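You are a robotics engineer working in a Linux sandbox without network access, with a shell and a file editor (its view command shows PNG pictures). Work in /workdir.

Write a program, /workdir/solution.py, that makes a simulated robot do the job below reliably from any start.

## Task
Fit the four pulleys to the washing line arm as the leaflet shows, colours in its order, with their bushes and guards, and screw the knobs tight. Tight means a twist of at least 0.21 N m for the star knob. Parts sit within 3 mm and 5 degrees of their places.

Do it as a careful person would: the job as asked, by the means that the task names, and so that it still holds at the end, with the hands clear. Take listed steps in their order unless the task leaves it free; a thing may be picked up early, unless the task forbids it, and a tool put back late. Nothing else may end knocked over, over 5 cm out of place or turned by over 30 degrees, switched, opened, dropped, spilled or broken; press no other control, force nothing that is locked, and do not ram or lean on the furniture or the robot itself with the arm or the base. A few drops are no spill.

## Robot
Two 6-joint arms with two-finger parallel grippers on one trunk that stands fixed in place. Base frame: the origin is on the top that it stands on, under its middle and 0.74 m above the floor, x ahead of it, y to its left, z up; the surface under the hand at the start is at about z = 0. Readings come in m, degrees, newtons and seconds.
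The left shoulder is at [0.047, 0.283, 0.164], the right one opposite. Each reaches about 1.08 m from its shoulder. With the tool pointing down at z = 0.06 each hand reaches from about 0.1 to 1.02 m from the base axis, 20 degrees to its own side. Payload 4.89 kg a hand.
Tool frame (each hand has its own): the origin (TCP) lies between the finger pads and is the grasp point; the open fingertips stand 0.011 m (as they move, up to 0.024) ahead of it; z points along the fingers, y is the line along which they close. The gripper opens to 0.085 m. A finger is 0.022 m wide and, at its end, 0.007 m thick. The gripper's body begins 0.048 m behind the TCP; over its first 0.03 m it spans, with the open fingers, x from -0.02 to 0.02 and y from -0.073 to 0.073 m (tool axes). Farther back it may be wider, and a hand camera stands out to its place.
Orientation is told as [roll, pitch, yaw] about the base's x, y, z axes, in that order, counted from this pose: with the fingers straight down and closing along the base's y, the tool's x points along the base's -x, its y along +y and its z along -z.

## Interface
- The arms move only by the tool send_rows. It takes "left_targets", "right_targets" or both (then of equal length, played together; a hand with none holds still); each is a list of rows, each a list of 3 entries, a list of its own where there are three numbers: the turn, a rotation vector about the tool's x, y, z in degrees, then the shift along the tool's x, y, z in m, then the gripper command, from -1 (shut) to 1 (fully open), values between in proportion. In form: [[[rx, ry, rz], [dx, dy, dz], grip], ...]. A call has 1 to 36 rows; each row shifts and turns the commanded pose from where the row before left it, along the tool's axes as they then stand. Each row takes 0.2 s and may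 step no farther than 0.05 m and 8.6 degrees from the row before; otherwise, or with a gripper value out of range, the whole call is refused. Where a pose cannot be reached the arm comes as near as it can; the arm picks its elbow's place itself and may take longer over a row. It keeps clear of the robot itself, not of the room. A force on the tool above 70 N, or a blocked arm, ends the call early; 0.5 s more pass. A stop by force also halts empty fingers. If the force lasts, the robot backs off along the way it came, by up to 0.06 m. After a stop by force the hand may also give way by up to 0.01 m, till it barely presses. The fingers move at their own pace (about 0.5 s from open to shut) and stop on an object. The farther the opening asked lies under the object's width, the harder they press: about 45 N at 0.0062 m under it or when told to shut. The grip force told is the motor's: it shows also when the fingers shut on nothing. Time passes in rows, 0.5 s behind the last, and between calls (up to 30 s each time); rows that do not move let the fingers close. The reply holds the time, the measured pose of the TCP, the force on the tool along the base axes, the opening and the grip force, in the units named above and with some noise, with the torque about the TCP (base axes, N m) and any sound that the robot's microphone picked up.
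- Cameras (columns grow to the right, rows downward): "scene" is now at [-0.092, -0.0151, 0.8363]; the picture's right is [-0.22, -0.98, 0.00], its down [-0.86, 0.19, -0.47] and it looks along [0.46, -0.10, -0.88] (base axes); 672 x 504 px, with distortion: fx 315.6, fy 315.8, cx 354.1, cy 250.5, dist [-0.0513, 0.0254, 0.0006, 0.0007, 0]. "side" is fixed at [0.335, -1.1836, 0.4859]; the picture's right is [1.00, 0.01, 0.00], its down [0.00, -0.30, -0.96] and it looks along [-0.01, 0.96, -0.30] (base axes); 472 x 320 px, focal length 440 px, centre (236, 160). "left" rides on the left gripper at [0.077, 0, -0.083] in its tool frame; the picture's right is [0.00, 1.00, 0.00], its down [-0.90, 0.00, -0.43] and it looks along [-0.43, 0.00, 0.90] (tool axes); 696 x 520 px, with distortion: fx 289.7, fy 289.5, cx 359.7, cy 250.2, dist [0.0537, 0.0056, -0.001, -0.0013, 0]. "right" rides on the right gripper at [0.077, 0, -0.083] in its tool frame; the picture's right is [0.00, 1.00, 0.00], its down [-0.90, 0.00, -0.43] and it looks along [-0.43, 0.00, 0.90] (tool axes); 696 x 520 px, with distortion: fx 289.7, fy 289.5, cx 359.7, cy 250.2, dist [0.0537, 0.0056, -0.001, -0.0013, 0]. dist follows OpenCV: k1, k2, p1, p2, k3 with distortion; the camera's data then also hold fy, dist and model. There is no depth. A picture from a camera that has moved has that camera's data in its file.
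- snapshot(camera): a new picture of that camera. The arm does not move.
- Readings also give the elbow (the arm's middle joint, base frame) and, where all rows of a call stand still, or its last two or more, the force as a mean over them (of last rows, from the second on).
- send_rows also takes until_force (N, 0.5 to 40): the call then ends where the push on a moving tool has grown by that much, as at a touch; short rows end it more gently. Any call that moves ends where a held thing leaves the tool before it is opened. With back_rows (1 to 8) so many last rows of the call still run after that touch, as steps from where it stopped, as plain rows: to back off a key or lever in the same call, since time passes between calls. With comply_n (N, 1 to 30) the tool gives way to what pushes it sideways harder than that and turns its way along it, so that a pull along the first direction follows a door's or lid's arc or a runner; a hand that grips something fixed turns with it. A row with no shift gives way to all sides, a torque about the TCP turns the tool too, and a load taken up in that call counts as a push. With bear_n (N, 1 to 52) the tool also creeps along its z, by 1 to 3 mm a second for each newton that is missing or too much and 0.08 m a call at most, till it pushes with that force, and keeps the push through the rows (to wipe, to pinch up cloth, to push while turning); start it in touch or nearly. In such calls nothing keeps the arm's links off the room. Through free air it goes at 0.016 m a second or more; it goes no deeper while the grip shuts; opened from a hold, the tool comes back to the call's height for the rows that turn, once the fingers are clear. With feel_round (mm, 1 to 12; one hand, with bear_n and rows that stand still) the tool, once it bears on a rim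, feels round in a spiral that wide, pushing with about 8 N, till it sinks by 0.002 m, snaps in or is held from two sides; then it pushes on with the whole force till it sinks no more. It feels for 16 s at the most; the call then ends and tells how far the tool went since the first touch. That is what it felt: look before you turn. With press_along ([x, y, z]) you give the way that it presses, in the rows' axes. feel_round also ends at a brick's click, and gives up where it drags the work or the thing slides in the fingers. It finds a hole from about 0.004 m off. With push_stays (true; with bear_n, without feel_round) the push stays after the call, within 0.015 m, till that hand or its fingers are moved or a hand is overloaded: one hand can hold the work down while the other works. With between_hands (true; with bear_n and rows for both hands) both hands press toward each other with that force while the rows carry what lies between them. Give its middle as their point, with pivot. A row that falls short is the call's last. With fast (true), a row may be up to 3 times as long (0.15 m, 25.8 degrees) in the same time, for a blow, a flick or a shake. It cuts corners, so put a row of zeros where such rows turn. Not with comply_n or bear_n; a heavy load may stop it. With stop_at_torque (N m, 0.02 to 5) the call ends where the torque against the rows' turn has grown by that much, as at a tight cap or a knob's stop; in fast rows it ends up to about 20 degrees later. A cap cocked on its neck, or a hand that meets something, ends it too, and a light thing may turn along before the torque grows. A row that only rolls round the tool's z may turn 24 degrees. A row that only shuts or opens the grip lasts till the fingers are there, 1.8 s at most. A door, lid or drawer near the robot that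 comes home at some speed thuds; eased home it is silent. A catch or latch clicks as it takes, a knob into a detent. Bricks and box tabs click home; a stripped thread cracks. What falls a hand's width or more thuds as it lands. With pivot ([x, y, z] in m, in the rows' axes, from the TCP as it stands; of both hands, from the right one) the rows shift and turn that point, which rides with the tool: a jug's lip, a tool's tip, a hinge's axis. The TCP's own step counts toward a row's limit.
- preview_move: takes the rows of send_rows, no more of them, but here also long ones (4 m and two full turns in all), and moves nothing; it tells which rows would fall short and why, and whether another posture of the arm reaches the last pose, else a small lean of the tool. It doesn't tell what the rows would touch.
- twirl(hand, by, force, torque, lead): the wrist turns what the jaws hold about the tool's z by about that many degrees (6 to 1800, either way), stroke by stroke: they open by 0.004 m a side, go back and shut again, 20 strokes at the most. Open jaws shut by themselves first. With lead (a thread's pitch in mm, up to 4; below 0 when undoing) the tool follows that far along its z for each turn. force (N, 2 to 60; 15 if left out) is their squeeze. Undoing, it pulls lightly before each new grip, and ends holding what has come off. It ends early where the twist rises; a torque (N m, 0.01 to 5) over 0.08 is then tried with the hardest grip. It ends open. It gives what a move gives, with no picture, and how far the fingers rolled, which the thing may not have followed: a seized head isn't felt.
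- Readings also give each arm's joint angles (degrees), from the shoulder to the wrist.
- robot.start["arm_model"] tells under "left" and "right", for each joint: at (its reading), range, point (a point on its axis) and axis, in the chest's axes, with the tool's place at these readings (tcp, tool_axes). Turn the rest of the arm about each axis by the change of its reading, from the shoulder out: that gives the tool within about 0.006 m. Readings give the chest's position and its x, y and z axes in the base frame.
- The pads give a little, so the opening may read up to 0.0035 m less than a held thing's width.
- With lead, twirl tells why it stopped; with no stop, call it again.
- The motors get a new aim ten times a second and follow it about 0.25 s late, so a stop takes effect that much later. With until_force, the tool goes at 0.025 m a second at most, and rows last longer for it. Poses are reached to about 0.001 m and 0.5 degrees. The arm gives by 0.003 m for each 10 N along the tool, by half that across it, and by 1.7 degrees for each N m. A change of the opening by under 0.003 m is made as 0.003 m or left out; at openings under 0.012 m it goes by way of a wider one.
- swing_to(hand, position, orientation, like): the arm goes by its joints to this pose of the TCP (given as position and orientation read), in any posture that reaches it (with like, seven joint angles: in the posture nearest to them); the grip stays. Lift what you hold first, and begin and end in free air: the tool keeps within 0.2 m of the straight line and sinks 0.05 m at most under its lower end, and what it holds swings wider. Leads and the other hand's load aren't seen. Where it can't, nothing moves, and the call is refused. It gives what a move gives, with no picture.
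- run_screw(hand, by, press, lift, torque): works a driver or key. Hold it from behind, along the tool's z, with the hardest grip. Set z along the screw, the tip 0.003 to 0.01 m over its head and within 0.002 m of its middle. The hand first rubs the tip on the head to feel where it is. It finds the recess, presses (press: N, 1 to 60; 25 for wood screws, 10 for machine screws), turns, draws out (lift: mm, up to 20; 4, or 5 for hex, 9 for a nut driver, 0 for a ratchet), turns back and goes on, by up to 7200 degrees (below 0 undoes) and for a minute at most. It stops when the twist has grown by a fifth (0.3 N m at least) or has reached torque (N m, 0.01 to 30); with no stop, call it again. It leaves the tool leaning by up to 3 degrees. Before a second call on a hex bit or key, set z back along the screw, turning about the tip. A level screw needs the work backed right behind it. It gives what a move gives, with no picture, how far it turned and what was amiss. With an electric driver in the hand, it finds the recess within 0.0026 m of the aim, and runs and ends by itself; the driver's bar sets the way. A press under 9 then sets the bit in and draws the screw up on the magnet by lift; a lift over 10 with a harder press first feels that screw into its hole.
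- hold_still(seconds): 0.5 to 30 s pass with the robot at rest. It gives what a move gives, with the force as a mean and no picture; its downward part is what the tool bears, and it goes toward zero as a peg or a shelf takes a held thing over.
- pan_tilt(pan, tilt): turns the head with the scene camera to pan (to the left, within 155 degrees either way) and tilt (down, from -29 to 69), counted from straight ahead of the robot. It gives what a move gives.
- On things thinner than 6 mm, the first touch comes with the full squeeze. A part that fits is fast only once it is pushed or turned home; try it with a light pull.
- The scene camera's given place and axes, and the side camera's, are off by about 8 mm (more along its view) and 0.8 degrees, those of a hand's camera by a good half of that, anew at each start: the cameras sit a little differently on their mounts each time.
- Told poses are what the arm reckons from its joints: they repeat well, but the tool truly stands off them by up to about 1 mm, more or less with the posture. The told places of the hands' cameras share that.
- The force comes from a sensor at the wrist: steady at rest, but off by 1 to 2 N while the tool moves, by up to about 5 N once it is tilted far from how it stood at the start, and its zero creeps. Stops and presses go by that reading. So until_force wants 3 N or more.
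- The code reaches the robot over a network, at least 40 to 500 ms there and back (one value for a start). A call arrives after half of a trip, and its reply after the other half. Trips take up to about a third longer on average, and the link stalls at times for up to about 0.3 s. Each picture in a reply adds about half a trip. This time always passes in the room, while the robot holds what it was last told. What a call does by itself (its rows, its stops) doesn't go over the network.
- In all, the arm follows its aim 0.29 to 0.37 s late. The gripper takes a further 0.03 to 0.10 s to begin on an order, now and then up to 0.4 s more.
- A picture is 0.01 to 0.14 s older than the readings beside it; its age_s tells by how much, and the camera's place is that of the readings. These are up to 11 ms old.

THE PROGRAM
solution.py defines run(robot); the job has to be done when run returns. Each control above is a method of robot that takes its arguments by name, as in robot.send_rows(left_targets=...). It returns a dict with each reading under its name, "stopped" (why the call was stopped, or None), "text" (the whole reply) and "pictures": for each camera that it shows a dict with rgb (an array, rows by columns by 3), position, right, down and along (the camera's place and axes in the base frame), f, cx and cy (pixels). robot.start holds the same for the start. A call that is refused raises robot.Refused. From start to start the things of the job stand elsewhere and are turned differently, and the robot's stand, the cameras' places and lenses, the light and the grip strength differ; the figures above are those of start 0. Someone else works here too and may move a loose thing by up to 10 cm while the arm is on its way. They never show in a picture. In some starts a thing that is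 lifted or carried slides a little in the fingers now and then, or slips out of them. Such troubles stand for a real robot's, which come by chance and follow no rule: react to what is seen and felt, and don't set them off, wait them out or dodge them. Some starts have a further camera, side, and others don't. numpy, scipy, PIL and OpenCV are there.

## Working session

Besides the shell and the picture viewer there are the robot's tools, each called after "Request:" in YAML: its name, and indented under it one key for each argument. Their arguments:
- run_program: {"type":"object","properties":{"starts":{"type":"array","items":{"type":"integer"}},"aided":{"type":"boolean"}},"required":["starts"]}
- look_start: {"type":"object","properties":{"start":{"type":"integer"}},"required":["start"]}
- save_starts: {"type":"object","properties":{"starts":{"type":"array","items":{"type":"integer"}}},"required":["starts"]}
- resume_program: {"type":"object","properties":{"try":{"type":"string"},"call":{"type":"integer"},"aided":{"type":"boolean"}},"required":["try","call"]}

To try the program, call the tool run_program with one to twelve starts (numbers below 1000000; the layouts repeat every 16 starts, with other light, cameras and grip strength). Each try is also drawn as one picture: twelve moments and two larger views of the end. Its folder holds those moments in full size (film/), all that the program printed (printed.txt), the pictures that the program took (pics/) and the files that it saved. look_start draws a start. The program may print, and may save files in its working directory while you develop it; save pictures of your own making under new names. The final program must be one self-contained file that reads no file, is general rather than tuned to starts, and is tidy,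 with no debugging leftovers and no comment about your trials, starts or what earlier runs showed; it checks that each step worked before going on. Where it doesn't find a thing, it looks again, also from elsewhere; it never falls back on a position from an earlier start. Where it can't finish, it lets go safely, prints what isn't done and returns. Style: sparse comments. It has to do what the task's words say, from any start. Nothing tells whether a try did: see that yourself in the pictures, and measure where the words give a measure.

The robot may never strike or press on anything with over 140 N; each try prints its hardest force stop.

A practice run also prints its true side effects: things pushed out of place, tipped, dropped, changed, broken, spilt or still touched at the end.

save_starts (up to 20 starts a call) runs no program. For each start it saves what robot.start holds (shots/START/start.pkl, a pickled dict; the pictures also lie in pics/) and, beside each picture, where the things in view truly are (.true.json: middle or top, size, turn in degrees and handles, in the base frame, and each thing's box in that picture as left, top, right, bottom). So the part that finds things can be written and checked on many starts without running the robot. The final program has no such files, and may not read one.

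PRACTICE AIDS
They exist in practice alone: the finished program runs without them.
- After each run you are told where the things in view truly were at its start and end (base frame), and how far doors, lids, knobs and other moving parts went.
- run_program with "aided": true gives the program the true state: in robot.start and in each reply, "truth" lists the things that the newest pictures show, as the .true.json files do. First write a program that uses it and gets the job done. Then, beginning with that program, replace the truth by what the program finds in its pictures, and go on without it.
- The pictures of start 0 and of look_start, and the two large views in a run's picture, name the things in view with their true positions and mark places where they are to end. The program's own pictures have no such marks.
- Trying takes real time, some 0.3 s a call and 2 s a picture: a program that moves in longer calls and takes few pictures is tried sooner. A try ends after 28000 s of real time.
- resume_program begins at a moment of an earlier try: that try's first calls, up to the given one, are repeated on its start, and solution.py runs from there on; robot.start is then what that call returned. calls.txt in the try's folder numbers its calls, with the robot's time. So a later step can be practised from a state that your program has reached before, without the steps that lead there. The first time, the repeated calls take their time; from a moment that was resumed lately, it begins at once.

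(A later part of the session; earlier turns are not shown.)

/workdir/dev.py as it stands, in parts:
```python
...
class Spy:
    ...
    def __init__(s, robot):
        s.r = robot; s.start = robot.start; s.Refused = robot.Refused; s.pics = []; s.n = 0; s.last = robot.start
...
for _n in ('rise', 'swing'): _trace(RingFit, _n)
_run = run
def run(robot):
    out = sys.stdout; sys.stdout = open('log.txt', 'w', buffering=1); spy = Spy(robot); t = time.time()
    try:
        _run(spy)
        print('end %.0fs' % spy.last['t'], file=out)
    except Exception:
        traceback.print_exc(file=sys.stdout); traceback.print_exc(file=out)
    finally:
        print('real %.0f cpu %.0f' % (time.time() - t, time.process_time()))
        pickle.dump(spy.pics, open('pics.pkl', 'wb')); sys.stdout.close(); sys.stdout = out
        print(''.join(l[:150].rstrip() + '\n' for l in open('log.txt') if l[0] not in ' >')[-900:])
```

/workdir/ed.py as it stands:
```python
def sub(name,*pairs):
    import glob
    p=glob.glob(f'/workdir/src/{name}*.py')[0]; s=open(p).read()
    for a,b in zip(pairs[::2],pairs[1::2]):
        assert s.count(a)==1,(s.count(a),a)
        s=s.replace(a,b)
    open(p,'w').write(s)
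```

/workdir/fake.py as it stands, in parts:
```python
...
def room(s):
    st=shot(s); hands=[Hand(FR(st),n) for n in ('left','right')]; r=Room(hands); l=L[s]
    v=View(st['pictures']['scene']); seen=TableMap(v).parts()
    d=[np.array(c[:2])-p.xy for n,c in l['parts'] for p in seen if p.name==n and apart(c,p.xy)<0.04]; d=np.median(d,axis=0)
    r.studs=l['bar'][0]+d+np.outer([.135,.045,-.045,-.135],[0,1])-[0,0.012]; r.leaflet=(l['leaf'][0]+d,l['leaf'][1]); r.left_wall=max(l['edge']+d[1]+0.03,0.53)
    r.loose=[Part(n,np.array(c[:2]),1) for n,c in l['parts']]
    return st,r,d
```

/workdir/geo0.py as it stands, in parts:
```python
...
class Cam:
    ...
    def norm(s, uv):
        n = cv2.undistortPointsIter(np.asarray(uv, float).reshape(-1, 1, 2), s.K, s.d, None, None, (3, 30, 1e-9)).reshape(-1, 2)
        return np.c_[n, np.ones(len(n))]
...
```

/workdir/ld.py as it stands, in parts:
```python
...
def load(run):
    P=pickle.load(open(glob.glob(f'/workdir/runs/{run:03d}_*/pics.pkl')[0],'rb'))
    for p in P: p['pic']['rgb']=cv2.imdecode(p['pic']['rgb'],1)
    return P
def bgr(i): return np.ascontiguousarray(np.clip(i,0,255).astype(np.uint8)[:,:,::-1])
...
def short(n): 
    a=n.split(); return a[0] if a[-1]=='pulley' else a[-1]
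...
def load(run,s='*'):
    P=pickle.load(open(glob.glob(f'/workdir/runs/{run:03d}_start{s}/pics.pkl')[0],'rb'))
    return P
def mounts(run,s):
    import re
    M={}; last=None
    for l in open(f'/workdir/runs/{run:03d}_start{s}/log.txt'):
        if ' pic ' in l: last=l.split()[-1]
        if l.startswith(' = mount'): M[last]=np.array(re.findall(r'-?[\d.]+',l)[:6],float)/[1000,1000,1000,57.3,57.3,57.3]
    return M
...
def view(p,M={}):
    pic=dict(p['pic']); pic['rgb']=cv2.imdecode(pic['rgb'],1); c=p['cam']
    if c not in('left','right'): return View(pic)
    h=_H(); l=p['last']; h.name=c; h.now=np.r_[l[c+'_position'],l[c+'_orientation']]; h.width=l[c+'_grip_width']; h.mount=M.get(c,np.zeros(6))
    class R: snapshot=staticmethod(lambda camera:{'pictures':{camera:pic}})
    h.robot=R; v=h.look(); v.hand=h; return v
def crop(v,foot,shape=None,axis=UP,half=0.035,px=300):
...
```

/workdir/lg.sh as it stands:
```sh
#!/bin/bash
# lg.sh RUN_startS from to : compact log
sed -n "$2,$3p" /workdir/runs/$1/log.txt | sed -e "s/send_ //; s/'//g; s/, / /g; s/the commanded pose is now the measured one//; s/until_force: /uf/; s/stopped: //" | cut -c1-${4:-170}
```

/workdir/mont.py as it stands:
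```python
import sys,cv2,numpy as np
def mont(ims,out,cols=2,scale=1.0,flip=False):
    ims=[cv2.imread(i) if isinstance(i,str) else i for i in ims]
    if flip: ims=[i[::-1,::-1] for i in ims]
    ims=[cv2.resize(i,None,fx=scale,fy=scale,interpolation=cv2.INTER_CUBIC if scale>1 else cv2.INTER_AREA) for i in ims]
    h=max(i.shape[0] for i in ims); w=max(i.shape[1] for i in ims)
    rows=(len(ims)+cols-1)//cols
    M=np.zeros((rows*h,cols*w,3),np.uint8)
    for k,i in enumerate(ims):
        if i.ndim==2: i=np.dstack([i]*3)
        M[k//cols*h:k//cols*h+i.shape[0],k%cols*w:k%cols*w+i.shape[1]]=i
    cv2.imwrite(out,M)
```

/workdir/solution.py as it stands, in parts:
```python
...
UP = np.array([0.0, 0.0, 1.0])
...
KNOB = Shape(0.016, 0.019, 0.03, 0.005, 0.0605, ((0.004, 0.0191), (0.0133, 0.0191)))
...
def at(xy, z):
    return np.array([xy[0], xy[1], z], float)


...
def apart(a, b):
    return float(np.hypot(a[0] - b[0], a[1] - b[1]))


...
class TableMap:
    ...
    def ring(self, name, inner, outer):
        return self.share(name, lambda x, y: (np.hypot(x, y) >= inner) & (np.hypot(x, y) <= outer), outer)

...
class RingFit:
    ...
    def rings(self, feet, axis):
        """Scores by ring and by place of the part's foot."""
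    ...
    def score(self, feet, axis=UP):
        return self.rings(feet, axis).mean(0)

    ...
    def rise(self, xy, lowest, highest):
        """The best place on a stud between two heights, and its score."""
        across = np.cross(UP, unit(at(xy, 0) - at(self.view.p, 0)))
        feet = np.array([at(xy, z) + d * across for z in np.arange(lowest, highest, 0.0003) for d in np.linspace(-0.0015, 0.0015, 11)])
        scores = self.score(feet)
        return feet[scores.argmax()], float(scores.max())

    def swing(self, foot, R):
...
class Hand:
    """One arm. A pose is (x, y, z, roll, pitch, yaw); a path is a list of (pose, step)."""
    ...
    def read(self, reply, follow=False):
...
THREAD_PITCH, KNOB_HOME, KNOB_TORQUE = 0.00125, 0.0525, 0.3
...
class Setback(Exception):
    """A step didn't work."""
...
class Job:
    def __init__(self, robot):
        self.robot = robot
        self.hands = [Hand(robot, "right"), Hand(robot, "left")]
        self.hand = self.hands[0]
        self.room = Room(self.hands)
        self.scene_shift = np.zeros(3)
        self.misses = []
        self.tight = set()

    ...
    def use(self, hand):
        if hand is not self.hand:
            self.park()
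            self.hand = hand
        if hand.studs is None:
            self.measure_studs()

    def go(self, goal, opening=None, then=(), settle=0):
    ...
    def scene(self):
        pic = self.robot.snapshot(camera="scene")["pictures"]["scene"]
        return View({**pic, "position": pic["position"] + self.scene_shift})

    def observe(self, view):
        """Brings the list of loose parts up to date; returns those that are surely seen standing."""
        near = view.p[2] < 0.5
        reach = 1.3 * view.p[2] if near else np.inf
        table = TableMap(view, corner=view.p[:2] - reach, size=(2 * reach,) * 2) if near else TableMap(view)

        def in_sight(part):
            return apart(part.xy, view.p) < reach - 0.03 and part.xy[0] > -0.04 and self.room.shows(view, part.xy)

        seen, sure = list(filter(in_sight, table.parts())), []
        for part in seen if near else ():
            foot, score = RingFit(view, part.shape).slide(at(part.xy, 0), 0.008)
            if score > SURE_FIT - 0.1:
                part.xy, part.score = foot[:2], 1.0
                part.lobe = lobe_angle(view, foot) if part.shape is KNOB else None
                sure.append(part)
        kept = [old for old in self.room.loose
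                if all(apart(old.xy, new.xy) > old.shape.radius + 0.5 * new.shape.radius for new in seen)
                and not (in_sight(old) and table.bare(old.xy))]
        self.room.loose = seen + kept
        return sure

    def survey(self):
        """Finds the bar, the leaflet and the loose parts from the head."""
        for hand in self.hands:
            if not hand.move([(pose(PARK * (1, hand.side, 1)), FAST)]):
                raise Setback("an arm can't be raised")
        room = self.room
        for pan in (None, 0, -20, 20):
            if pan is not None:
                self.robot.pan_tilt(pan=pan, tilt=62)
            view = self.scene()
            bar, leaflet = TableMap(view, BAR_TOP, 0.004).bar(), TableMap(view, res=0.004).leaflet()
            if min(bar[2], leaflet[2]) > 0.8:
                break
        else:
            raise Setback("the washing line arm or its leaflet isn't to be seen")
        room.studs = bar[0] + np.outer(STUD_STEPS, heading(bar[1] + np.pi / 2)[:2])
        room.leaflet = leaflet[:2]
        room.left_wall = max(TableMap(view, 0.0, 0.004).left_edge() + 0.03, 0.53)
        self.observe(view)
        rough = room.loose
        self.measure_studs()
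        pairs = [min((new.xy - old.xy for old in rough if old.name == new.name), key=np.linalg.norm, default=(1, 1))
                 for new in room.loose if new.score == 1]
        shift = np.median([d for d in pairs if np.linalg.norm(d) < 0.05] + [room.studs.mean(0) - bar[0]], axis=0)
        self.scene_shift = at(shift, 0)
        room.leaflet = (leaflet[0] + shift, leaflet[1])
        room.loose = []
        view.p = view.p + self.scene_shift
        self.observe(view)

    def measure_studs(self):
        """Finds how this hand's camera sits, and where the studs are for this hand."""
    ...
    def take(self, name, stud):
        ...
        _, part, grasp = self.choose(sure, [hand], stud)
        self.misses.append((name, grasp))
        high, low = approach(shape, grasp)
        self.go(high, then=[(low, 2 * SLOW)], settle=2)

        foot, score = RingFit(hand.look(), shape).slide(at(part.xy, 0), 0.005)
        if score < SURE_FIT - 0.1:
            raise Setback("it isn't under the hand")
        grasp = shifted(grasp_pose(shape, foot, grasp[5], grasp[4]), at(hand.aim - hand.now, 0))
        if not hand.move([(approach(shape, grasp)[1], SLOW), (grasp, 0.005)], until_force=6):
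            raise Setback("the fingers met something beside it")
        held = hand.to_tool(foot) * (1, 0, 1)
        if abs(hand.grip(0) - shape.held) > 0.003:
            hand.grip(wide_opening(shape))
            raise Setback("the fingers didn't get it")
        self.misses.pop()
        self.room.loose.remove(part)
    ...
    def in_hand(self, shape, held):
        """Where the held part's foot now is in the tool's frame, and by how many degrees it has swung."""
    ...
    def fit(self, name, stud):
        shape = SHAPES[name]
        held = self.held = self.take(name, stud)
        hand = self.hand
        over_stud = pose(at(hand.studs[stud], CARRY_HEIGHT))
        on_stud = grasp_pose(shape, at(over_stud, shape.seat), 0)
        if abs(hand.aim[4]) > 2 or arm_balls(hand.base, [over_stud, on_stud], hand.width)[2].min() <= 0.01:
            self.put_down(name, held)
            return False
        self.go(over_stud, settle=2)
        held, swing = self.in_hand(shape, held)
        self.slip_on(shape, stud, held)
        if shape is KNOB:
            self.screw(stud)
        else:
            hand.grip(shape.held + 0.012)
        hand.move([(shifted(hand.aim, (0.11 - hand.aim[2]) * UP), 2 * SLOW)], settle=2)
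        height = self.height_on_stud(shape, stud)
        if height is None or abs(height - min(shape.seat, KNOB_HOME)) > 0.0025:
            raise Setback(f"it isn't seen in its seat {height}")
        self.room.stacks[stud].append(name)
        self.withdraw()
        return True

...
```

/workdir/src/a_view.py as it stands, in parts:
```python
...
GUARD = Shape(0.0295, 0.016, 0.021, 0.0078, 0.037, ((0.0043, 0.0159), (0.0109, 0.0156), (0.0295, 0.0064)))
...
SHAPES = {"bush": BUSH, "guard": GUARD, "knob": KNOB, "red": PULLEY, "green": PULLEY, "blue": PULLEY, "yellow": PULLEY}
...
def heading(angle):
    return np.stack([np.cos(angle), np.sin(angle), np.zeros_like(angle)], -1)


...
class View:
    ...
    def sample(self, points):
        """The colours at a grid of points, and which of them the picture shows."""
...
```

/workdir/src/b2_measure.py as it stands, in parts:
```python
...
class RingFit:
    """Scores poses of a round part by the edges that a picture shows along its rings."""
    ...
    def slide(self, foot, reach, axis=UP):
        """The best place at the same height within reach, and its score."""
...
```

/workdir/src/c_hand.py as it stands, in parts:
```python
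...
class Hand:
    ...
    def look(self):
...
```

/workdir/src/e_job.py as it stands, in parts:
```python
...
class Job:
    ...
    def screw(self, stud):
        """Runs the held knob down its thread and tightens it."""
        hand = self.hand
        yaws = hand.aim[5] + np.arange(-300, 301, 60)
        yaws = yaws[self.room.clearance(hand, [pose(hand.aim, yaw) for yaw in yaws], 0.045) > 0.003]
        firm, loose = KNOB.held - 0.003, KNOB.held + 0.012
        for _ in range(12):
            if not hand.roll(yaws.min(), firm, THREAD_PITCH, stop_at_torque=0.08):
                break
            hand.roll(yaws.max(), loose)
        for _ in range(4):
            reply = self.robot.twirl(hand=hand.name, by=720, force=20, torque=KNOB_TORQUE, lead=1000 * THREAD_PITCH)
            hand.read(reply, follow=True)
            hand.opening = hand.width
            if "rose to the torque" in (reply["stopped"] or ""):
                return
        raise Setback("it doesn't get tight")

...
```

View /workdir/v/a.png

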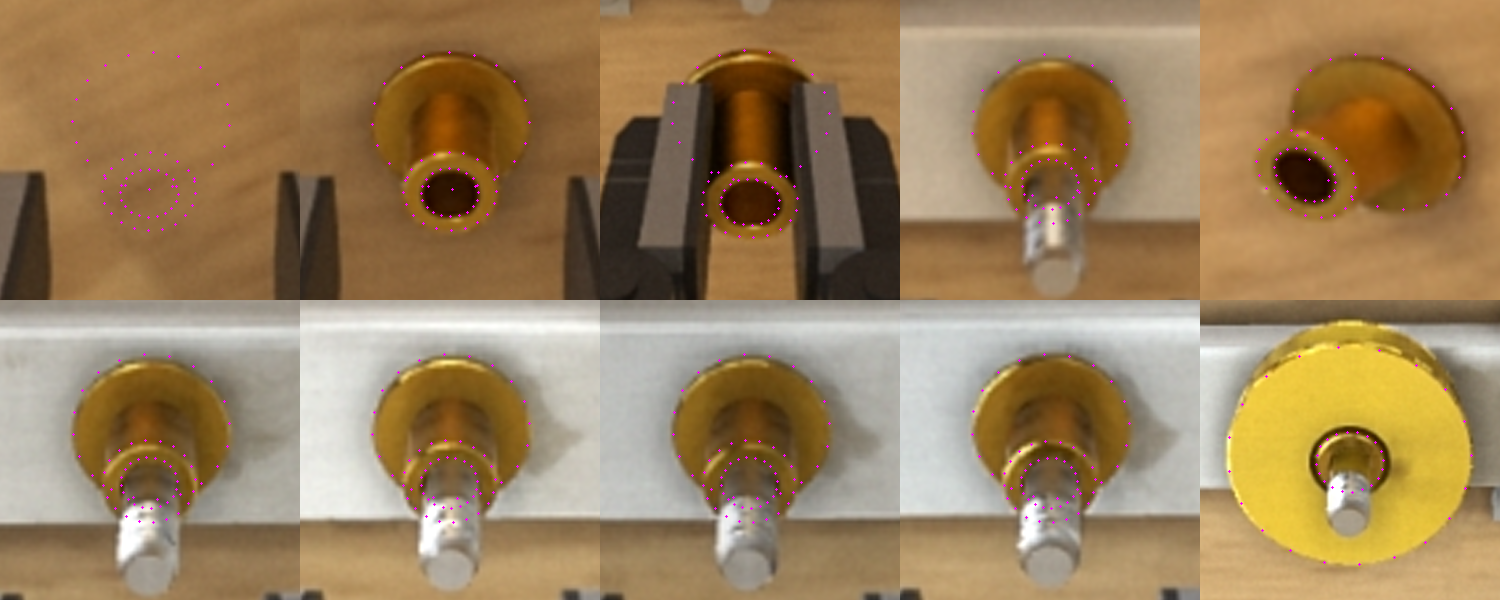

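```bash
cd /workdir && for s in 0 9; do ./lg.sh 007_start$s 1 3000 150 | grep -B7 "= rise" | grep "uf10\|bear_n\|slip_on" ; done; ./lg.sh 007_start9 1 3000 150 | grep -A45 "yellow for stud 4: it isnt" | grep -v " pic "
```

```text
  #36 78s r {uf10} [304.6 99.9 81.2] [-0.1 0.3 -0.3] F [-0.9 -0.3 -0.4] Mz -0.01 w13.4 44.7 {row 10: touch}
  #37 88s r {bear_n: 8 feel_round: 4} [304.1 99.3 49.2] [0.2 -0.1 0.0] F [-0.6 0.2 0.9] Mz -0.02 w13.4 44.6 {row 3: it sank and bears again or is held
> slip_on (bush 1 [-0.2 0.3 30.3])
  #133 324s r {uf10} [303.7 9.5 50.3] [0.1 -0.1 0.1] F [-1.8 -1.2 5.2] Mz -0.01 w13.1 44.8 
> slip_on (bush 2 [-0.1 0.2 30.3])
  #249 609s r {uf10} [304.5 -79.7 50.3] [0.2 -0.3 -0.1] F [-3.0 -2.7 6.4] Mz 0.0 w13.4 45.0 
> slip_on (bush 3 [0.0 0.2 30.0])
  #365 890s r {uf10} [304.7 -170.4 50.1] [0.2 -0.1 -0.3] F [-1.9 -0.7 5.4] Mz -0.02 w13.1 44.2 
> slip_on (bush 0 [-0.1 -0.1 29.1])
  #29 56s r {uf10} [305.0 0.1 48.9] [0.0 0.1 0.0] F [-0.4 -0.5 5.3] Mz 0.02 w14.0 22.8 
> slip_on (bush 1 [0.1 -0.1 30.1])
  #145 311s r {uf10} [305.3 -90.2 49.9] [0.1 0.0 0.0] F [-0.3 -0.7 5.5] Mz 0.0 w13.2 22.6 
> slip_on (bush 2 [-0.1 0.0 29.9])
  #276 591s r {uf10} [305.5 -179.9 50.0] [0.0 -0.1 0.0] F [-1.8 -1.0 5.9] Mz 0.02 w13.2 22.5 
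> slip_on (bush 3 [-0.5 -0.0 29.6])
  #383 814s r {uf10} [305.5 -270.0 49.6] [0.1 0.0 0.0] F [-1.4 0.5 7.5] Mz 0.04 w13.2 22.7 
  #399 842s r {uf10} [306.4 -270.1 55.5] [0.0 0.0 0.0] F [0.2 -0.3 0.7] Mz 0.03 w50.8 22.5 {row 17: touch}
  #400 846s r {bear_n: 8 feel_round: 4} [306.0 -270.1 44.9] [-0.2 -0.3 -0.1] F [0.4 -0.1 0.4] Mz 0.04 w50.8 22.2 {row 3: it sank and bears again or is
yellow for stud 4: it isnt seen in its seat 0.025700000000000042
  #404 850s r  [305.5 -270.2 135.1] [-0.2 -0.3 -0.1] F [0.7 0.0 0.1] Mz -0.02 w64.0 0.1 
> fit (yellow 3)
  #405 853s r  [419.6 -300.2 549.9] [0.1 -0.2 -0.1] F [0.0 0.5 -0.3] Mz -0.01 w64.0 0.0 
 = observe ()
  #407 857s r  [359.8 -419.6 219.4] [-0.1 19.7 -0.2] F [0.0 -0.2 -0.3] Mz -0.04 w85.3 0.0 
 = observe (guard(237.1,-497.4|1.00) guard(459.5,-420.6|1.00) guard(176.3,-360.6|1.00) green(171.3,-152.5|1.00) knob(289.7,-379.1|1.00) blue(399.0,-10
  #409 861s r  [252.7 -649.8 219.9] [0.1 20.1 -50.0] F [1.1 -0.2 -0.1] Mz 0.03 w85.3 0.1 
 = observe (knob(288.9,-378.9|1.00) guard(236.4,-497.6|1.00) guard(128.5,-540.0|1.00) guard(459.8,-420.5|1.00))
  #411 866s r  [209.6 -159.8 219.7] [0.0 20.0 59.9] F [0.0 0.3 -0.9] Mz 0.01 w85.3 0.1 
 = observe (guard(175.8,-360.2|1.00) knob(289.3,-378.1|1.00) green(171.0,-152.3|1.00) knob(498.9,-261.5|1.00))
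  #413 869s r  [404.5 -130.4 219.9] [-0.2 20.0 40.2] F [0.1 -0.1 0.0] Mz -0.03 w85.3 0.1 
 = observe (guard(459.9,-420.3|1.00) green(171.3,-151.6|1.00) knob(499.0,-261.5|1.00) blue(398.8,-105.0|1.00) knob(415.7,-215.3|1.00))
  #415 872s r  [480.2 -420.0 219.8] [-0.2 19.8 0.1] F [0.7 0.7 0.0] Mz 0.01 w85.3 0.0 
 = observe (guard(459.6,-420.9|1.00) knob(417.4,-216.8|1.00) knob(289.4,-379.1|1.00) blue(400.0,-105.7|1.00))
  #417 875s r  [419.3 -299.5 549.9] [0.0 0.1 0.2] F [0.2 -0.1 -0.7] Mz 0.0 w85.3 0.1 
> measure_studs ()
  #418 879s l  [305.1 -135.9 219.6] [0.0 0.0 0.0] F [0.2 -0.4 -0.5] Mz 0.01 w85.3 0.0 
  #420 882s l  [305.2 -256.3 128.6] [0.0 0.1 0.0] F [0.7 -0.1 -0.4] Mz 0.02 w85.3 0.0 
  #422 885s l  [304.8 -185.9 139.0] [-0.2 -0.2 -79.8] F [0.7 -0.7 -0.1] Mz 0.02 w85.3 0.0 
  #424 889s l  [304.7 -136.4 124.0] [-0.1 -0.2 0.0] F [1.0 -0.7 0.0] Mz 0.02 w85.3 0.0 
  #426 892s l  [304.7 -85.9 139.6] [-0.1 0.3 79.7] F [0.7 -0.6 -0.2] Mz 0.02 w85.3 0.0 
  #428 896s l  [304.6 -25.8 129.3] [-0.1 -0.1 0.2] F [0.8 -1.1 -0.3] Mz 0.03 w85.3 0.0 
  #430 901s l  [304.9 -35.9 169.6] [-0.2 -0.2 -44.6] F [0.7 -0.6 0.3] Mz -0.01 w85.3 0.0 
  #432 903s l  [305.0 -106.0 124.6] [-0.2 0.1 -19.8] F [0.6 -0.2 0.4] Mz 0.01 w85.3 0.0 
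  #434 906s l  [304.9 -166.0 124.7] [0.1 0.0 19.7] F [1.0 -0.1 -0.3] Mz 0.01 w85.3 0.1 
  #436 908s l  [305.0 -236.1 169.5] [0.1 0.1 45.1] F [0.5 -0.1 -0.3] Mz 0.02 w85.3 0.0 
  #438 918s l  [305.0 -236.4 139.4] [0.0 0.1 -109.9] F [0.5 -0.2 -0.1] Mz 0.03 w85.3 0.1 
  #440 921s l  [304.8 -135.9 179.9] [0.0 -0.1 -59.9] F [0.3 -0.5 -0.3] Mz 0.01 w85.3 0.0 
```

```bash
cd /workdir && python - <<'E'
from ed import sub
sub('b2','''        """The best place on a stud between two heights, and its score."""''','''        """The best place on a stud between two heights, and the score of its outer ring."""''',
'''        scores = self.score(feet)
        return feet[scores.argmax()], float(scores.max())
''','''        rings = self.rings(feet, UP)
        best = (rings.mean(0) + rings[-1]).argmax()
        return feet[best], float(rings[-1, best])
''')
sub('e_','''            self.hand = hand
        if hand.studs is None:
            self.measure_studs()
''','''            self.hand = hand
''','''[Hand(robot, "right"), Hand(robot, "left")]''','''[Hand(robot, "left"), Hand(robot, "right")]''',
'''        room.loose = []
        view.p = view.p + self.scene_shift
        self.observe(view)
''','''        room.loose = [part for part in room.loose if part.score == 1]
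        self.use(self.hands[1])
        self.observe(self.scene())
        self.measure_studs()
''','''        kept = [old for old in self.room.loose
''','''        if not near:
            seen = [next((old for old in self.room.loose if old.score == 1 and apart(old.xy, new.xy) < 0.012), new) for new in seen]
        kept = [old for old in self.room.loose
''','at(hand.aim - hand.now, 0))','(hand.aim - hand.now)[:3])',
'''        held, swing = self.in_hand(shape, held)
''','''        self.held, swing = self.in_hand(shape, held)
        if abs(swing) > 2 or self.held[2] - held[2] > 0.005 or (shape is KNOB and abs(self.held[0]) > 0.0015):
            raise Setback("it has slid in the fingers")
        held = self.held
''','''min(shape.seat, KNOB_HOME)) > 0.0025:''','''min(shape.seat, KNOB_HOME)) > (0.0025 if shape is KNOB else 0.006):''')
s=open('dev.py').read()
s=s.replace("_run = run\n",'''_count = [0]
def _init(self, *a):
    _count[0] += 1
    if _count[0] > _MAX: raise RuntimeError('too many setbacks: %s' % (a,))
    Exception.__init__(self, *a)
Setback.__init__ = _init
_MAX = 8
_run = run
''').replace("[-900:]","[-500:]").replace("traceback.print_exc(file=out)","print(traceback.format_exc()[-300:], file=out)").replace("if l[0] not in ' >'","if l[0] not in ' >T'")
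open('dev.py','w').write(s)
E
cat src/*.py dev.py > solution.py && python -c "import solution"
```

```text
(no output)
```

Request:
run_program:
  starts: [0,9,7]
  aided: true

```text
start 0: the program ran to its end; ended at 986 s after 378 calls; force stops 0; side effects: none; picture: runs/008_start0/film.png
truly, at the start (base frame, m): brass bush middle [0.431, 0.262, 0.011], turned -167.0 degrees; green pulley middle [0.268, 0.24, 0.009], turned 111.0 degrees; line guard middle [0.302, -0.312, 0.008], turned -36.0 degrees; brass bush middle [0.44, -0.004, 0.011], turned -180.0 degrees; red pulley middle [0.346, 0.384, 0.009], turned -63.0 degrees; line guard middle [0.113, -0.151, 0.008], turned -170.0 degrees; brass bush middle [0.529, 0.002, 0.011], turned 157.0 degrees; blue pulley middle [0.581, 0.186, 0.009], turned -157.0 degrees; line guard middle [0.416, -0.292, 0.008], turned -105.0 degrees; brass bush middle [0.421, 0.046, 0.011], turned 30.0 degrees; yellow pulley middle [0.16, 0.033, 0.009], turned 97.0 degrees; line guard middle [0.173, -0.333, 0.008], turned -98.0 degrees; star knob middle [0.394, -0.207, 0.01], turned -78.0 degrees; star knob middle [0.235, 0.061, 0.01], turned 119.0 degrees; star knob middle [0.435, -0.102, 0.01], turned 147.0 degrees; star knob middle [0.218, -0.058, 0.01], turned 99.0 degrees
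truly, at the end (base frame, m): brass bush middle [0.305, -0.08, 0.031], turned -121.0 degrees; green pulley middle [0.305, 0.099, 0.031], turned 156.0 degrees; line guard middle [0.305, -0.08, 0.045], turned -5.0 degrees; brass bush middle [0.305, 0.01, 0.031], turned -167.0 degrees; red pulley middle [0.305, 0.011, 0.031], turned -18.0 degrees; line guard middle [0.305, 0.1, 0.045], turned -141.0 degrees; brass bush middle [0.305, -0.17, 0.031], turned 154.0 degrees; blue pulley middle [0.306, -0.08, 0.031], turned -112.0 degrees; line guard middle [0.305, 0.01, 0.045], turned -60.0 degrees; brass bush middle [0.305, 0.1, 0.031], turned 45.0 degrees; yellow pulley middle [0.304, -0.17, 0.031], turned 143.0 degrees; line guard middle [0.305, -0.17, 0.045], turned -174.0 degrees; star knob middle [0.305, -0.17, 0.062], turned -72.0 degrees; star knob middle [0.305, 0.1, 0.062], turned 116.0 degrees; star knob middle [0.305, -0.08, 0.062], turned 159.0 degrees; star knob middle [0.305, 0.01, 0.062], turned 107.0 degrees
e "solution.py", line 751, in park
    self.go(pose(PARK * (1, self.hand.side, 1)))
    ~~~~~~~^^^^^^^^^^^^^^^^^^^^^^^^^^^^^^^^^^^^^
  File "solution.py", line 766, in go
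    raise Setback(f"the arm stopped on its way ({hand.reply['stopped']})")
<run_path>.Setback: the arm stopped on its way (None)

['green', 'red', 'blue', 'yellow']
guard for stud 4: it isn't under the hand
guard for stud 4: it isn't where it was seen
guard for stud 4: it isn't where it was seen
<run_path>.Setback: the arm stopped on its way (None)
real 1046 cpu 36

start 9: the program ran to its end; ended at 919 s after 410 calls; force stops 0; side effects: none; picture: runs/008_start9/film.png
truly, at the start (base frame, m): brass bush middle [0.374, -0.016, 0.011], turned -37.0 degrees; green pulley middle [0.171, -0.151, 0.009], turned -22.0 degrees; line guard middle [0.128, -0.539, 0.008], turned 170.0 degrees; brass bush middle [0.209, -0.252, 0.011], turned -64.0 degrees; red pulley middle [0.231, 0.25, 0.009], turned 95.0 degrees; line guard middle [0.175, -0.36, 0.008], turned -1.0 degrees; brass bush middle [0.484, 0.146, 0.011], turned 41.0 degrees; blue pulley middle [0.399, -0.105, 0.009], turned -4.0 degrees; line guard middle [0.46, -0.42, 0.008], turned -109.0 degrees; brass bush middle [0.44, -0.323, 0.011], turned -87.0 degrees; yellow pulley middle [0.221, 0.094, 0.009], turned -6.0 degrees; line guard middle [0.237, -0.497, 0.008], turned -96.0 degrees; star knob middle [0.499, -0.261, 0.01], turned -95.0 degrees; star knob middle [0.289, -0.378, 0.01], turned 50.0 degrees; star knob middle [0.42, 0.043, 0.01], turned -20.0 degrees; star knob middle [0.417, -0.216, 0.01], turned 164.0 degrees
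truly, at the end (base frame, m): brass bush middle [0.305, 0.0, 0.031], turned -36.0 degrees; green pulley middle [0.306, 0.0, 0.031], turned 8.0 degrees; line guard middle [0.305, -0.18, 0.045], turned -178.0 degrees; brass bush middle [0.305, -0.27, 0.031], turned -77.0 degrees; red pulley middle [0.306, -0.09, 0.031], turned 35.0 degrees; line guard middle [0.306, -0.27, 0.045], turned -45.0 degrees; brass bush middle [0.305, -0.09, 0.031], turned 71.0 degrees; blue pulley middle [0.306, -0.18, 0.031], turned 11.0 degrees; line guard middle [0.305, 0.001, 0.045], turned -78.0 degrees; brass bush middle [0.305, -0.18, 0.031], turned -58.0 degrees; yellow pulley middle [0.305, -0.27, 0.031], turned 38.0 degrees; line guard middle [0.305, -0.09, 0.045], turned -81.0 degrees; star knob middle [0.305, -0.18, 0.062], turned -83.0 degrees; star knob middle [0.305, -0.27, 0.062], turned 104.0 degrees; star knob middle [0.305, -0.09, 0.062], turned -10.0 degrees; star knob middle [0.305, 0.0, 0.062], turned 169.0 degrees
end 919s
['green', 'red', 'blue', 'yellow']
[['bush', 'green', 'guard', 'knob'], ['bush', 'red', 'guard', 'knob'], ['bush', 'blue', 'guard', 'knob'], ['bush', 'yellow', 'guard', 'knob']]
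real 1039 cpu 37

start 7: the program ran to its end; ended at 439 s after 232 calls; force stops 0; side effects: none; picture: runs/008_start7/film.png
truly, at the start (base frame, m): brass bush middle [0.091, 0.301, 0.011], turned 172.0 degrees; green pulley middle [0.378, 0.24, 0.009], turned 14.0 degrees; line guard middle [0.189, -0.315, 0.008], turned -41.0 degrees; brass bush middle [0.302, 0.25, 0.011], turned -126.0 degrees; red pulley middle [0.446, 0.323, 0.009], turned 155.0 degrees; line guard middle [0.365, -0.292, 0.008], turned 135.0 degrees; brass bush middle [0.37, -0.026, 0.011], turned 3.0 degrees; blue pulley middle [0.167, 0.086, 0.009], turned 151.0 degrees; line guard middle [0.394, -0.123, 0.008], turned -117.0 degrees; brass bush middle [0.474, 0.009, 0.011], turned 28.0 degrees; yellow pulley middle [0.3, 0.414, 0.009], turned -55.0 degrees; line guard middle [0.341, -0.49, 0.008], turned 27.0 degrees; star knob middle [0.435, 0.142, 0.01], turned -124.0 degrees; star knob middle [0.166, -0.152, 0.01], turned -100.0 degrees; star knob middle [0.242, 0.157, 0.01], turned -166.0 degrees; star knob middle [0.416, -0.015, 0.01], turned 5.0 degrees
truly, at the end (base frame, m): brass bush middle [0.305, -0.08, 0.031], turned -125.0 degrees; green pulley middle [0.378, 0.24, 0.009], turned 14.0 degrees; line guard middle [0.189, -0.315, 0.008], turned -41.0 degrees; brass bush middle [0.305, 0.01, 0.031], turned -100.0 degrees; red pulley middle [0.446, 0.323, 0.009], turned 155.0 degrees; line guard middle [0.365, -0.292, 0.008], turned 135.0 degrees; brass bush middle [0.351, -0.052, 0.011], turned -148.0 degrees; blue pulley middle [0.167, 0.086, 0.009], turned 151.0 degrees; line guard middle [0.394, -0.123, 0.008], turned -117.0 degrees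; brass bush middle [0.305, 0.1, 0.031], turned 43.0 degrees; yellow pulley middle [0.3, 0.414, 0.009], turned -55.0 degrees; line guard middle [0.341, -0.49, 0.008], turned 27.0 degrees; star knob middle [0.435, 0.142, 0.01], turned -124.0 degrees; star knob middle [0.166, -0.152, 0.01], turned -100.0 degrees; star knob middle [0.242, 0.157, 0.01], turned -166.0 degrees; star knob middle [0.416, -0.015, 0.01], turned 5.0 degrees
         ~~~~~~~^^^^^^^^^^^^^^^^^^^^^^^^^^^
  File "solution.py", line 1157, in _init
    if _count[0] > _MAX: raise RuntimeError('too many setbacks: %s' % (a,))
                         ^^^^^^^^^^^^^^^^^^^^^^^^^^^^^^^^^^^^^^^^^^^^^^^^^^
RuntimeError: too many setbacks: ("it isn't under the hand",)

['green', 'red', 'blue', 'yellow']
bush for stud 1: it didn't come up with the hand
bush for stud 2: it isn't under the hand
bush for stud 3: it isn't under the hand
bush for stud 4: it isn't where it was seen
bush for stud 4: it isn't where it was seen
bush for stud 4: it isn't under the hand
bush for stud 4: it isn't under the hand
bush for stud 4: the arm stopped on its way (None)
RuntimeError: too many setbacks: ("it isn't under the hand",)
real 455 cpu 45
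```

```bash
cd /workdir
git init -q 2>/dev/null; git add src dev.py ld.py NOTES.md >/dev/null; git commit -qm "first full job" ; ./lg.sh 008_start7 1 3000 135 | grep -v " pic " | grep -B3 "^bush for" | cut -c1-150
```

```text
  #36 72s r {uf6} [369.8 -25.9 29.7] [-0.1 0.1 -0.1] F [0.1 0.2 0.5] Mz 0.01 w32.0 0.0 
  #37 74s r  [369.8 -25.9 29.9] [-0.1 0.1 -0.1] F [0.2 -0.3 0.4] Mz 0.01 w13.7 21.9 
  #38 76s r  [370.0 -25.8 134.4] [-0.1 0.1 -0.1] F [0.5 0.0 -0.3] Mz -0.01 w0.0 17.3 {row 7: the held thing left the tool}
bush for stud 1: it didnt come up with the hand
--
 = observe (bush(350.6,-51.2|1.00) guard(393.5,-123.2|1.00))
 = choose (right bush(350.6,-51.2|1.00) [350.6 -51.2 30.1 0.0 0.0 0.0])
  #57 107s r  [350.3 -51.7 54.1] [0.0 -0.2 0.2] F [0.1 -0.1 1.0] Mz 0.0 w31.7 0.2 
bush for stud 2: it isnt under the hand
--
 = observe (guard(393.9,-122.7|1.00) knob(416.0,-14.9|1.00) bush(351.7,-51.3|1.00))
 = choose (right bush(351.7,-51.3|1.00) [351.7 -51.3 30.1 0.0 0.0 180.0])
  #78 146s r  [351.7 -51.1 53.5] [-0.1 0.0 -179.9] F [-0.3 0.0 0.4] Mz 0.01 w32.0 0.1 
bush for stud 3: it isnt under the hand
--
 = choose (left bush(310.3,394.9|0.65) [310.7 393.4 32.2 0.0 15.0 -75.0])
  #133 250s l  [314.6 372.7 134.5] [0.2 15.1 -74.9] F [0.7 -1.1 -1.0] Mz 0.02 w31.1 0.0 
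 = observe (yellow(300.6,413.4|1.00))
bush for stud 4: it isnt where it was seen
--
 = choose (left bush(311.2,394.0|0.66) [312.3 392.8 32.2 0.0 15.0 -45.0])
  #143 268s l  [325.5 377.1 134.6] [0.2 15.0 -44.8] F [0.1 -0.7 -1.1] Mz -0.02 w31.1 0.0 
 = observe (yellow(300.0,413.2|1.00))
bush for stud 4: it isnt where it was seen
--
 = observe (guard(393.6,-122.8|1.00) bush(350.6,-51.4|1.00) knob(415.5,-14.7|1.00))
 = choose (right bush(350.6,-51.4|1.00) [350.6 -51.4 30.1 0.0 0.0 30.0])
  #168 315s r  [349.9 -51.5 52.2] [-0.3 -0.1 29.9] F [-0.1 -0.2 0.6] Mz 0.0 w31.7 0.0 
bush for stud 4: it isnt under the hand
--
 = observe (guard(393.2,-123.8|1.00) bush(350.9,-52.1|1.00) knob(415.8,-16.0|1.00) knob(434.9,139.4|1.00))
 = choose (left bush(350.9,-52.1|1.00) [350.9 -52.1 30.1 0.0 0.0 -180.0])
  #194 368s l  [350.9 -52.7 53.2] [-0.5 0.3 -179.9] F [0.0 -0.6 -0.6] Mz -0.02 w32.0 0.2 
bush for stud 4: it isnt under the hand
--
  #205 390s l  [478.4 418.3 220.5] [0.3 20.1 0.2] F [0.0 -0.8 -1.1] Mz -0.06 w85.1 0.0 
 = observe (yellow(300.8,412.7|1.00) green(378.1,239.3|1.00) red(445.8,321.7|1.00) knob(435.8,141.3|1.00))
  #207 394s l  [417.9 295.8 550.0] [0.6 -0.1 0.0] F [-0.6 -0.2 -0.9] Mz -0.03 w85.1 0.1 
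bush for stud 4: the arm stopped on its way (None)bash: git: command not found
bash: git: command not found
```

```bash
cd /workdir && ./lg.sh 008_start0 1 3000 250 | grep -v " pic " | grep -B2 "^guard for" | cut -c1-150;  ./lg.sh 008_start0 1 3000 400 | grep -B26 "^Traceback" | sed 's/stop_at_torque/sat/; s/force: 20 torque: 0.3 lead: 1.25//' | cut -c1-210
```

```text
 = choose (right guard(172.8,-331.7|1.00) [177.9 -326.7 33.7 0.0 35.0 45.0])
  #222 466s r  [179.6 -327.1 54.5] [0.1 34.7 45.2] F [-1.1 0.1 -0.2] Mz 0.1 w39.0 0.0 
guard for stud 4: it isnt under the hand
--
  #225 473s r  [404.9 -633.3 131.9] [0.1 -0.1 15.3] F [-0.8 -0.1 -0.8] Mz -0.02 w39.0 0.1 
 = observe ()
guard for stud 4: it isnt where it was seen
--
  #227 477s r  [239.3 -314.8 109.6] [0.0 45.0 15.3] F [-1.4 0.5 0.6] Mz 0.09 w39.0 0.1 
 = observe ()
guard for stud 4: it isnt where it was seen
> screw (3)
  #355 883s l {sat: 0.08} [305.7 -169.8 88.7] [0.0 0.1 179.9] F [6.3 -2.9 -0.8] Mz 0.09 w31.7 23.7 
  #356 888s l  [304.1 -169.4 88.5] [-0.3 0.0 60.2] F [0.2 -0.1 0.6] Mz 0.05 w41.6 0.0 
  #357 892s l {sat: 0.08} [304.8 -170.0 88.1] [-0.3 -0.4 -179.8] F [3.5 -0.9 2.3] Mz 0.07 w31.7 25.6 
  #358 896s l  [303.4 -169.6 87.4] [-0.1 -0.5 60.2] F [0.3 0.4 0.0] Mz 0.05 w41.6 0.1 
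  #359 901s l {sat: 0.08} [305.1 -170.0 86.9] [-0.1 -0.3 -180.0] F [3.5 -1.0 2.4] Mz 0.07 w31.7 26.0 
  #360 906s l  [304.2 -170.0 86.0] [-0.2 -0.5 60.3] F [0.5 0.0 0.2] Mz 0.04 w41.6 0.0 
  #361 910s l {sat: 0.08} [305.2 -169.8 85.5] [-0.3 -0.5 -179.9] F [3.9 -1.4 0.0] Mz 0.08 w31.7 25.8 
  #362 914s l  [304.1 -169.6 85.1] [-0.4 -0.1 60.4] F [0.2 0.0 0.1] Mz 0.03 w41.6 0.1 
  #363 920s l {sat: 0.08} [305.2 -169.9 84.7] [-0.4 -0.4 -179.6] F [4.1 -2.1 0.0] Mz 0.07 w31.7 26.0 
  #364 924s l  [304.0 -169.9 84.2] [-0.3 -0.4 60.2] F [0.2 0.3 0.5] Mz 0.04 w41.6 0.0 
  #365 929s l {sat: 0.08} [305.1 -170.0 83.7] [-0.2 -0.4 179.9] F [4.3 -1.5 2.2] Mz 0.08 w31.7 25.8 
  #366 933s l  [304.1 -169.8 83.3] [-0.3 -0.1 60.2] F [0.5 0.4 0.0] Mz 0.04 w41.6 0.1 
  #367 939s l {sat: 0.08} [304.9 -169.8 83.0] [-0.1 -0.4 -179.9] F [3.8 -0.8 2.1] Mz 0.06 w31.7 26.6 
  #368 943s l  [304.2 -169.8 81.8] [-0.2 -0.3 60.2] F [0.6 -0.1 0.2] Mz 0.05 w41.6 0.0 
  #369 948s l {sat: 0.08} [304.9 -170.1 81.3] [-0.4 -0.4 -179.6] F [3.7 -2.1 0.3] Mz 0.07 w31.7 25.5 
  #370 952s l  [304.3 -169.9 81.2] [-0.3 -0.4 60.3] F [0.6 0.1 0.0] Mz 0.03 w41.6 0.0 
  #371 958s l {sat: 0.08} [305.1 -169.8 80.5] [-0.3 -0.2 -179.8] F [4.0 -1.1 1.9] Mz 0.07 w31.7 25.5 
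  #372 962s l  [304.2 -169.8 79.8] [-0.1 -0.4 60.4] F [0.2 0.3 -0.3] Mz 0.06 w41.6 0.1 
  #373 964s l {sat: 0.08} [304.6 -169.8 79.8] [-0.2 -0.4 5.2] F [1.5 -0.6 -0.3] Mz -0.07 w31.7 21.6 {row 5: the torque grew by the amount asked}
  #374 977s twirl l {by: 720 } [304.7 -169.8 79.9] [-0.3 -0.4 -8.6] F [0.5 0.1 0.1] Mz 0.03 w46.4 0.1 {the twist at the wrist rose to the torque asked for fingers rolled: 8.0 strokes: 2}
  #375 979s l  [304.7 -169.7 110.4] [-0.3 -0.4 -8.6] F [0.8 0.3 -0.5] Mz 0.04 w46.4 0.1 
  #376 pic 87 left
 = rise ([304.8 -169.8 52.4] 0.5539)
  #377 981s l  [304.3 -169.7 135.3] [-0.3 -0.4 -8.6] F [0.4 0.4 -0.6] Mz 0.03 w46.4 0.1 
  #378 986s l  [350.6 16.9 298.9] [0.0 -0.3 136.7] F [0.4 -0.2 -0.1] Mz 0.05 w46.4 0.0 
Traceback (most recent call last):
```

```bash
cd /workdir && mkdir -p bak && cp -r src bak/v1 && cat >> ld.py <<'E'
def after(P,n): return next(p for p in P if p['n']>n)
def tr(p,word=''): return [(short(t['name']),t['centre'],t['yaw'],t['tilt']) for t in (p['truth'] or []) if word in t['name']]
E
python - <<'E'
from ld import *
ims=[]
P=load(8,7); M=mounts(8,7); print(M)
for n in (39,55,57,133):
    p=after(P,n); v=view(p,M); print(n,tr(p,'bush')); ims.append(bgr(v.rgb))
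P=load(8,0); M=mounts(8,0); print(M)
for n in (222,227):
    p=after(P,n); v=view(p,M); print(n,tr(p,'guard')); ims.append(bgr(v.rgb))
    f=RingFit(v,GUARD); ft,sc=f.slide(np.array([.173,-.333,0]),0.005); print(ft,f.rings(ft,UP).ravel(), v.sample(np.array([[[.173,-.333,0.01]]]))[1])
mont(ims,'v/a.png',3,0.8)
E
```

```text
{'left': array([-0.002, -0.003,  0.004, -0.   , -0.002,  0.009]), 'right': array([ 0.002, -0.002,  0.003,  0.003,  0.007, -0.002])}
39 [('bush', [0.091, 0.301, 0.011], 172.0, 0), ('bush', [0.302, 0.25, 0.011], -126.0, 0), ('bush', [0.351, -0.052, 0.011], -148.0, 180), ('bush', [0.474, 0.009, 0.011], 28.0, 0)]
55 [('bush', [0.091, 0.301, 0.011], 172.0, 0), ('bush', [0.302, 0.25, 0.011], -126.0, 0), ('bush', [0.351, -0.052, 0.011], -148.0, 180), ('bush', [0.305, 0.1, 0.031], 43.0, 0)]
57 [('bush', [0.091, 0.301, 0.011], 172.0, 0), ('bush', [0.302, 0.25, 0.011], -126.0, 0), ('bush', [0.351, -0.052, 0.011], -148.0, 180), ('bush', [0.305, 0.1, 0.031], 43.0, 0)]
133 [('bush', [0.305, -0.08, 0.031], -125.0, 0), ('bush', [0.305, 0.01, 0.031], -100.0, 0), ('bush', [0.351, -0.052, 0.011], -148.0, 180), ('bush', [0.305, 0.1, 0.031], 43.0, 0)]
{'left': array([ 0.   ,  0.002,  0.007, -0.002, -0.   , -0.007]), 'right': array([ 0.001, -0.002, -0.002, -0.002, -0.009, -0.002])}
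222 [('guard', [0.305, -0.08, 0.045], -5.0, 0), ('guard', [0.305, 0.1, 0.045], -141.0, 0), ('guard', [0.305, 0.01, 0.045], -60.0, 0), ('guard', [0.215, -0.377, 0.008], -98.0, 0)]
[ 0.178 -0.329  0.   ] [0.114 0.015 0.15 ] [[ True]]
227 [('guard', [0.305, -0.08, 0.045], -5.0, 0), ('guard', [0.305, 0.1, 0.045], -141.0, 0), ('guard', [0.305, 0.01, 0.045], -60.0, 0), ('guard', [0.215, -0.377, 0.008], -98.0, 0)]
[ 0.17  -0.334  0.   ] [0.012 0.048 0.053] [[ True]]
```

View /workdir/v/a.png

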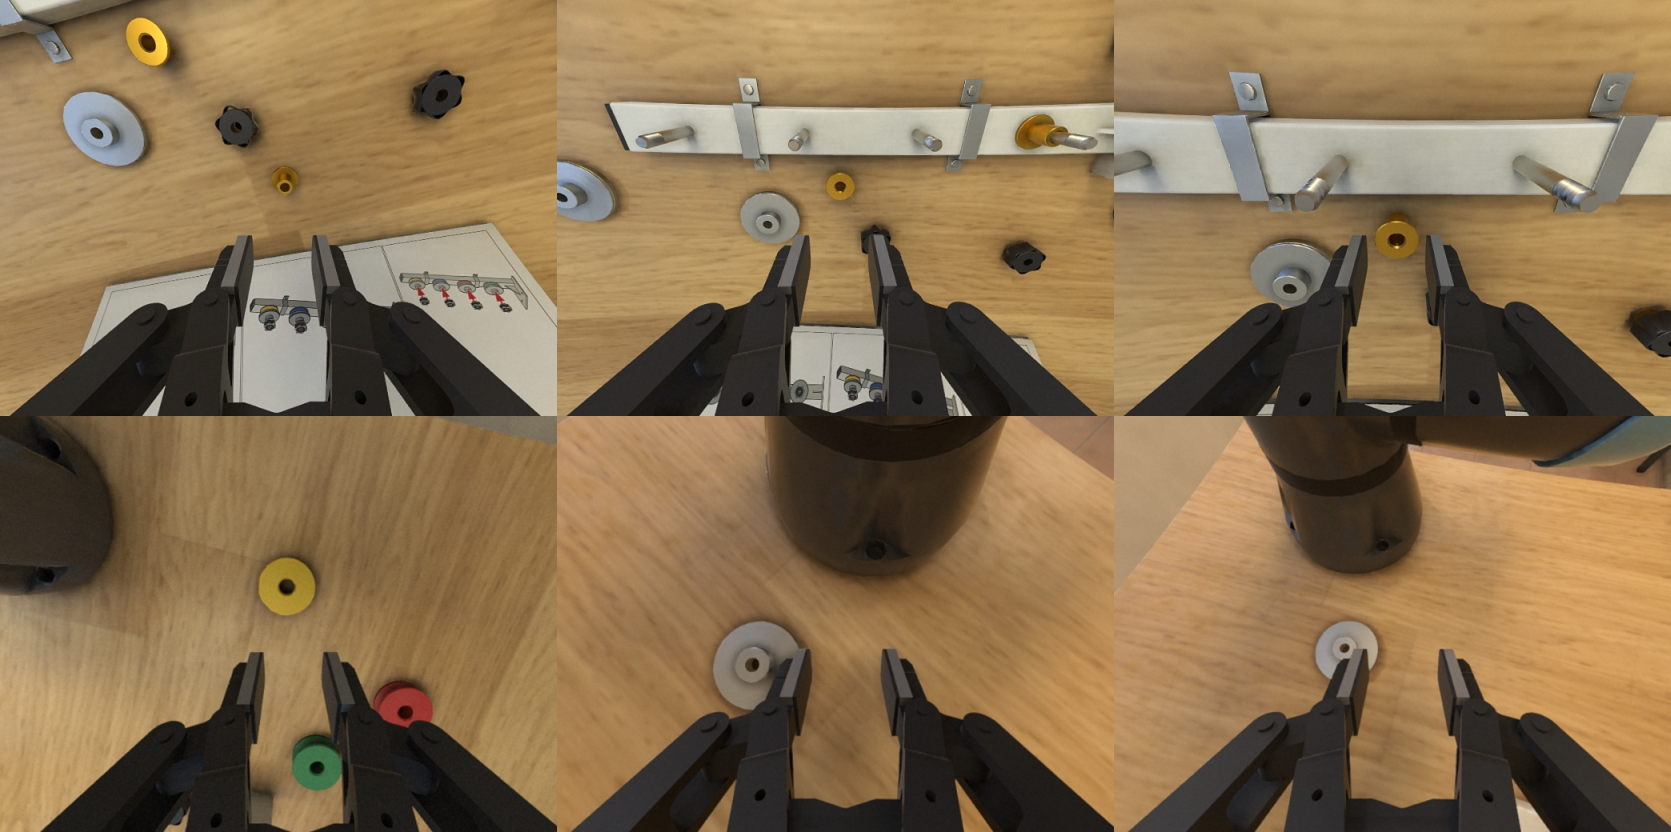

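```bash
cd /workdir
python - <<'E'
from ed import sub
sub('c_','''        self.now[5] += 360 * np.round((self.aim[5] - self.now[5]) / 360)
''','''        joints = reply[self.name + "_joint angles"]
        self.now[5] += 360 * np.round((self.side * (joints[6] - joints[0]) - self.now[5]) / 360)
''','''        self.force = np.array(reply[self.name + "_force"])
        self.joints = np.array(reply[self.name + "_joint angles"])
''','','off[:3].max() < 0.004 and off[3:].max() < 2','off[:3].max() < 0.008 and off[3:].max() < 2.5',
'''            self.aim = self.now.copy()
''','''            self.aim = np.r_[self.now[:3], (self.now if follow or off[3:].max() > 1 else self.aim)[3:]]
''')
E
python - <<'E'
from ld import *
C={}
for s in (0,9,7):
    P=load(8,s); M=mounts(8,s)
    for p in P:
        if p['cam']=='scene': continue
        v=view(p,M)
        for n,c,y,t in tr(p):
            c=np.array(c); d=c-v.p; el=np.degrees(np.arctan2(-d[2],np.hypot(d[0],d[1])))
            if c[2]<0.015 and v.sample((c+0.03*heading(np.arange(6.)))[None])[1].all(): C.setdefault(SHAPES[n],[]).append((el+np.linalg.norm(d)*150,el,v,c))
ims=[]
for sh,l in C.items():
    for k,el,v,c in sorted(l,key=lambda a:a[0])[:4 if sh is KNOB else 2]:
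        im=crop(v,at(c,0),sh,half=sh.radius*2.2); im=(255*(im/255.)**0.6).astype(np.uint8); cv2.putText(im,'%.0f'%el,(5,20),0,.6,(255,255,255)); ims.append(im)
mont(ims,'v/a.png',5,1.0)
E
```

```text
(no output)
```

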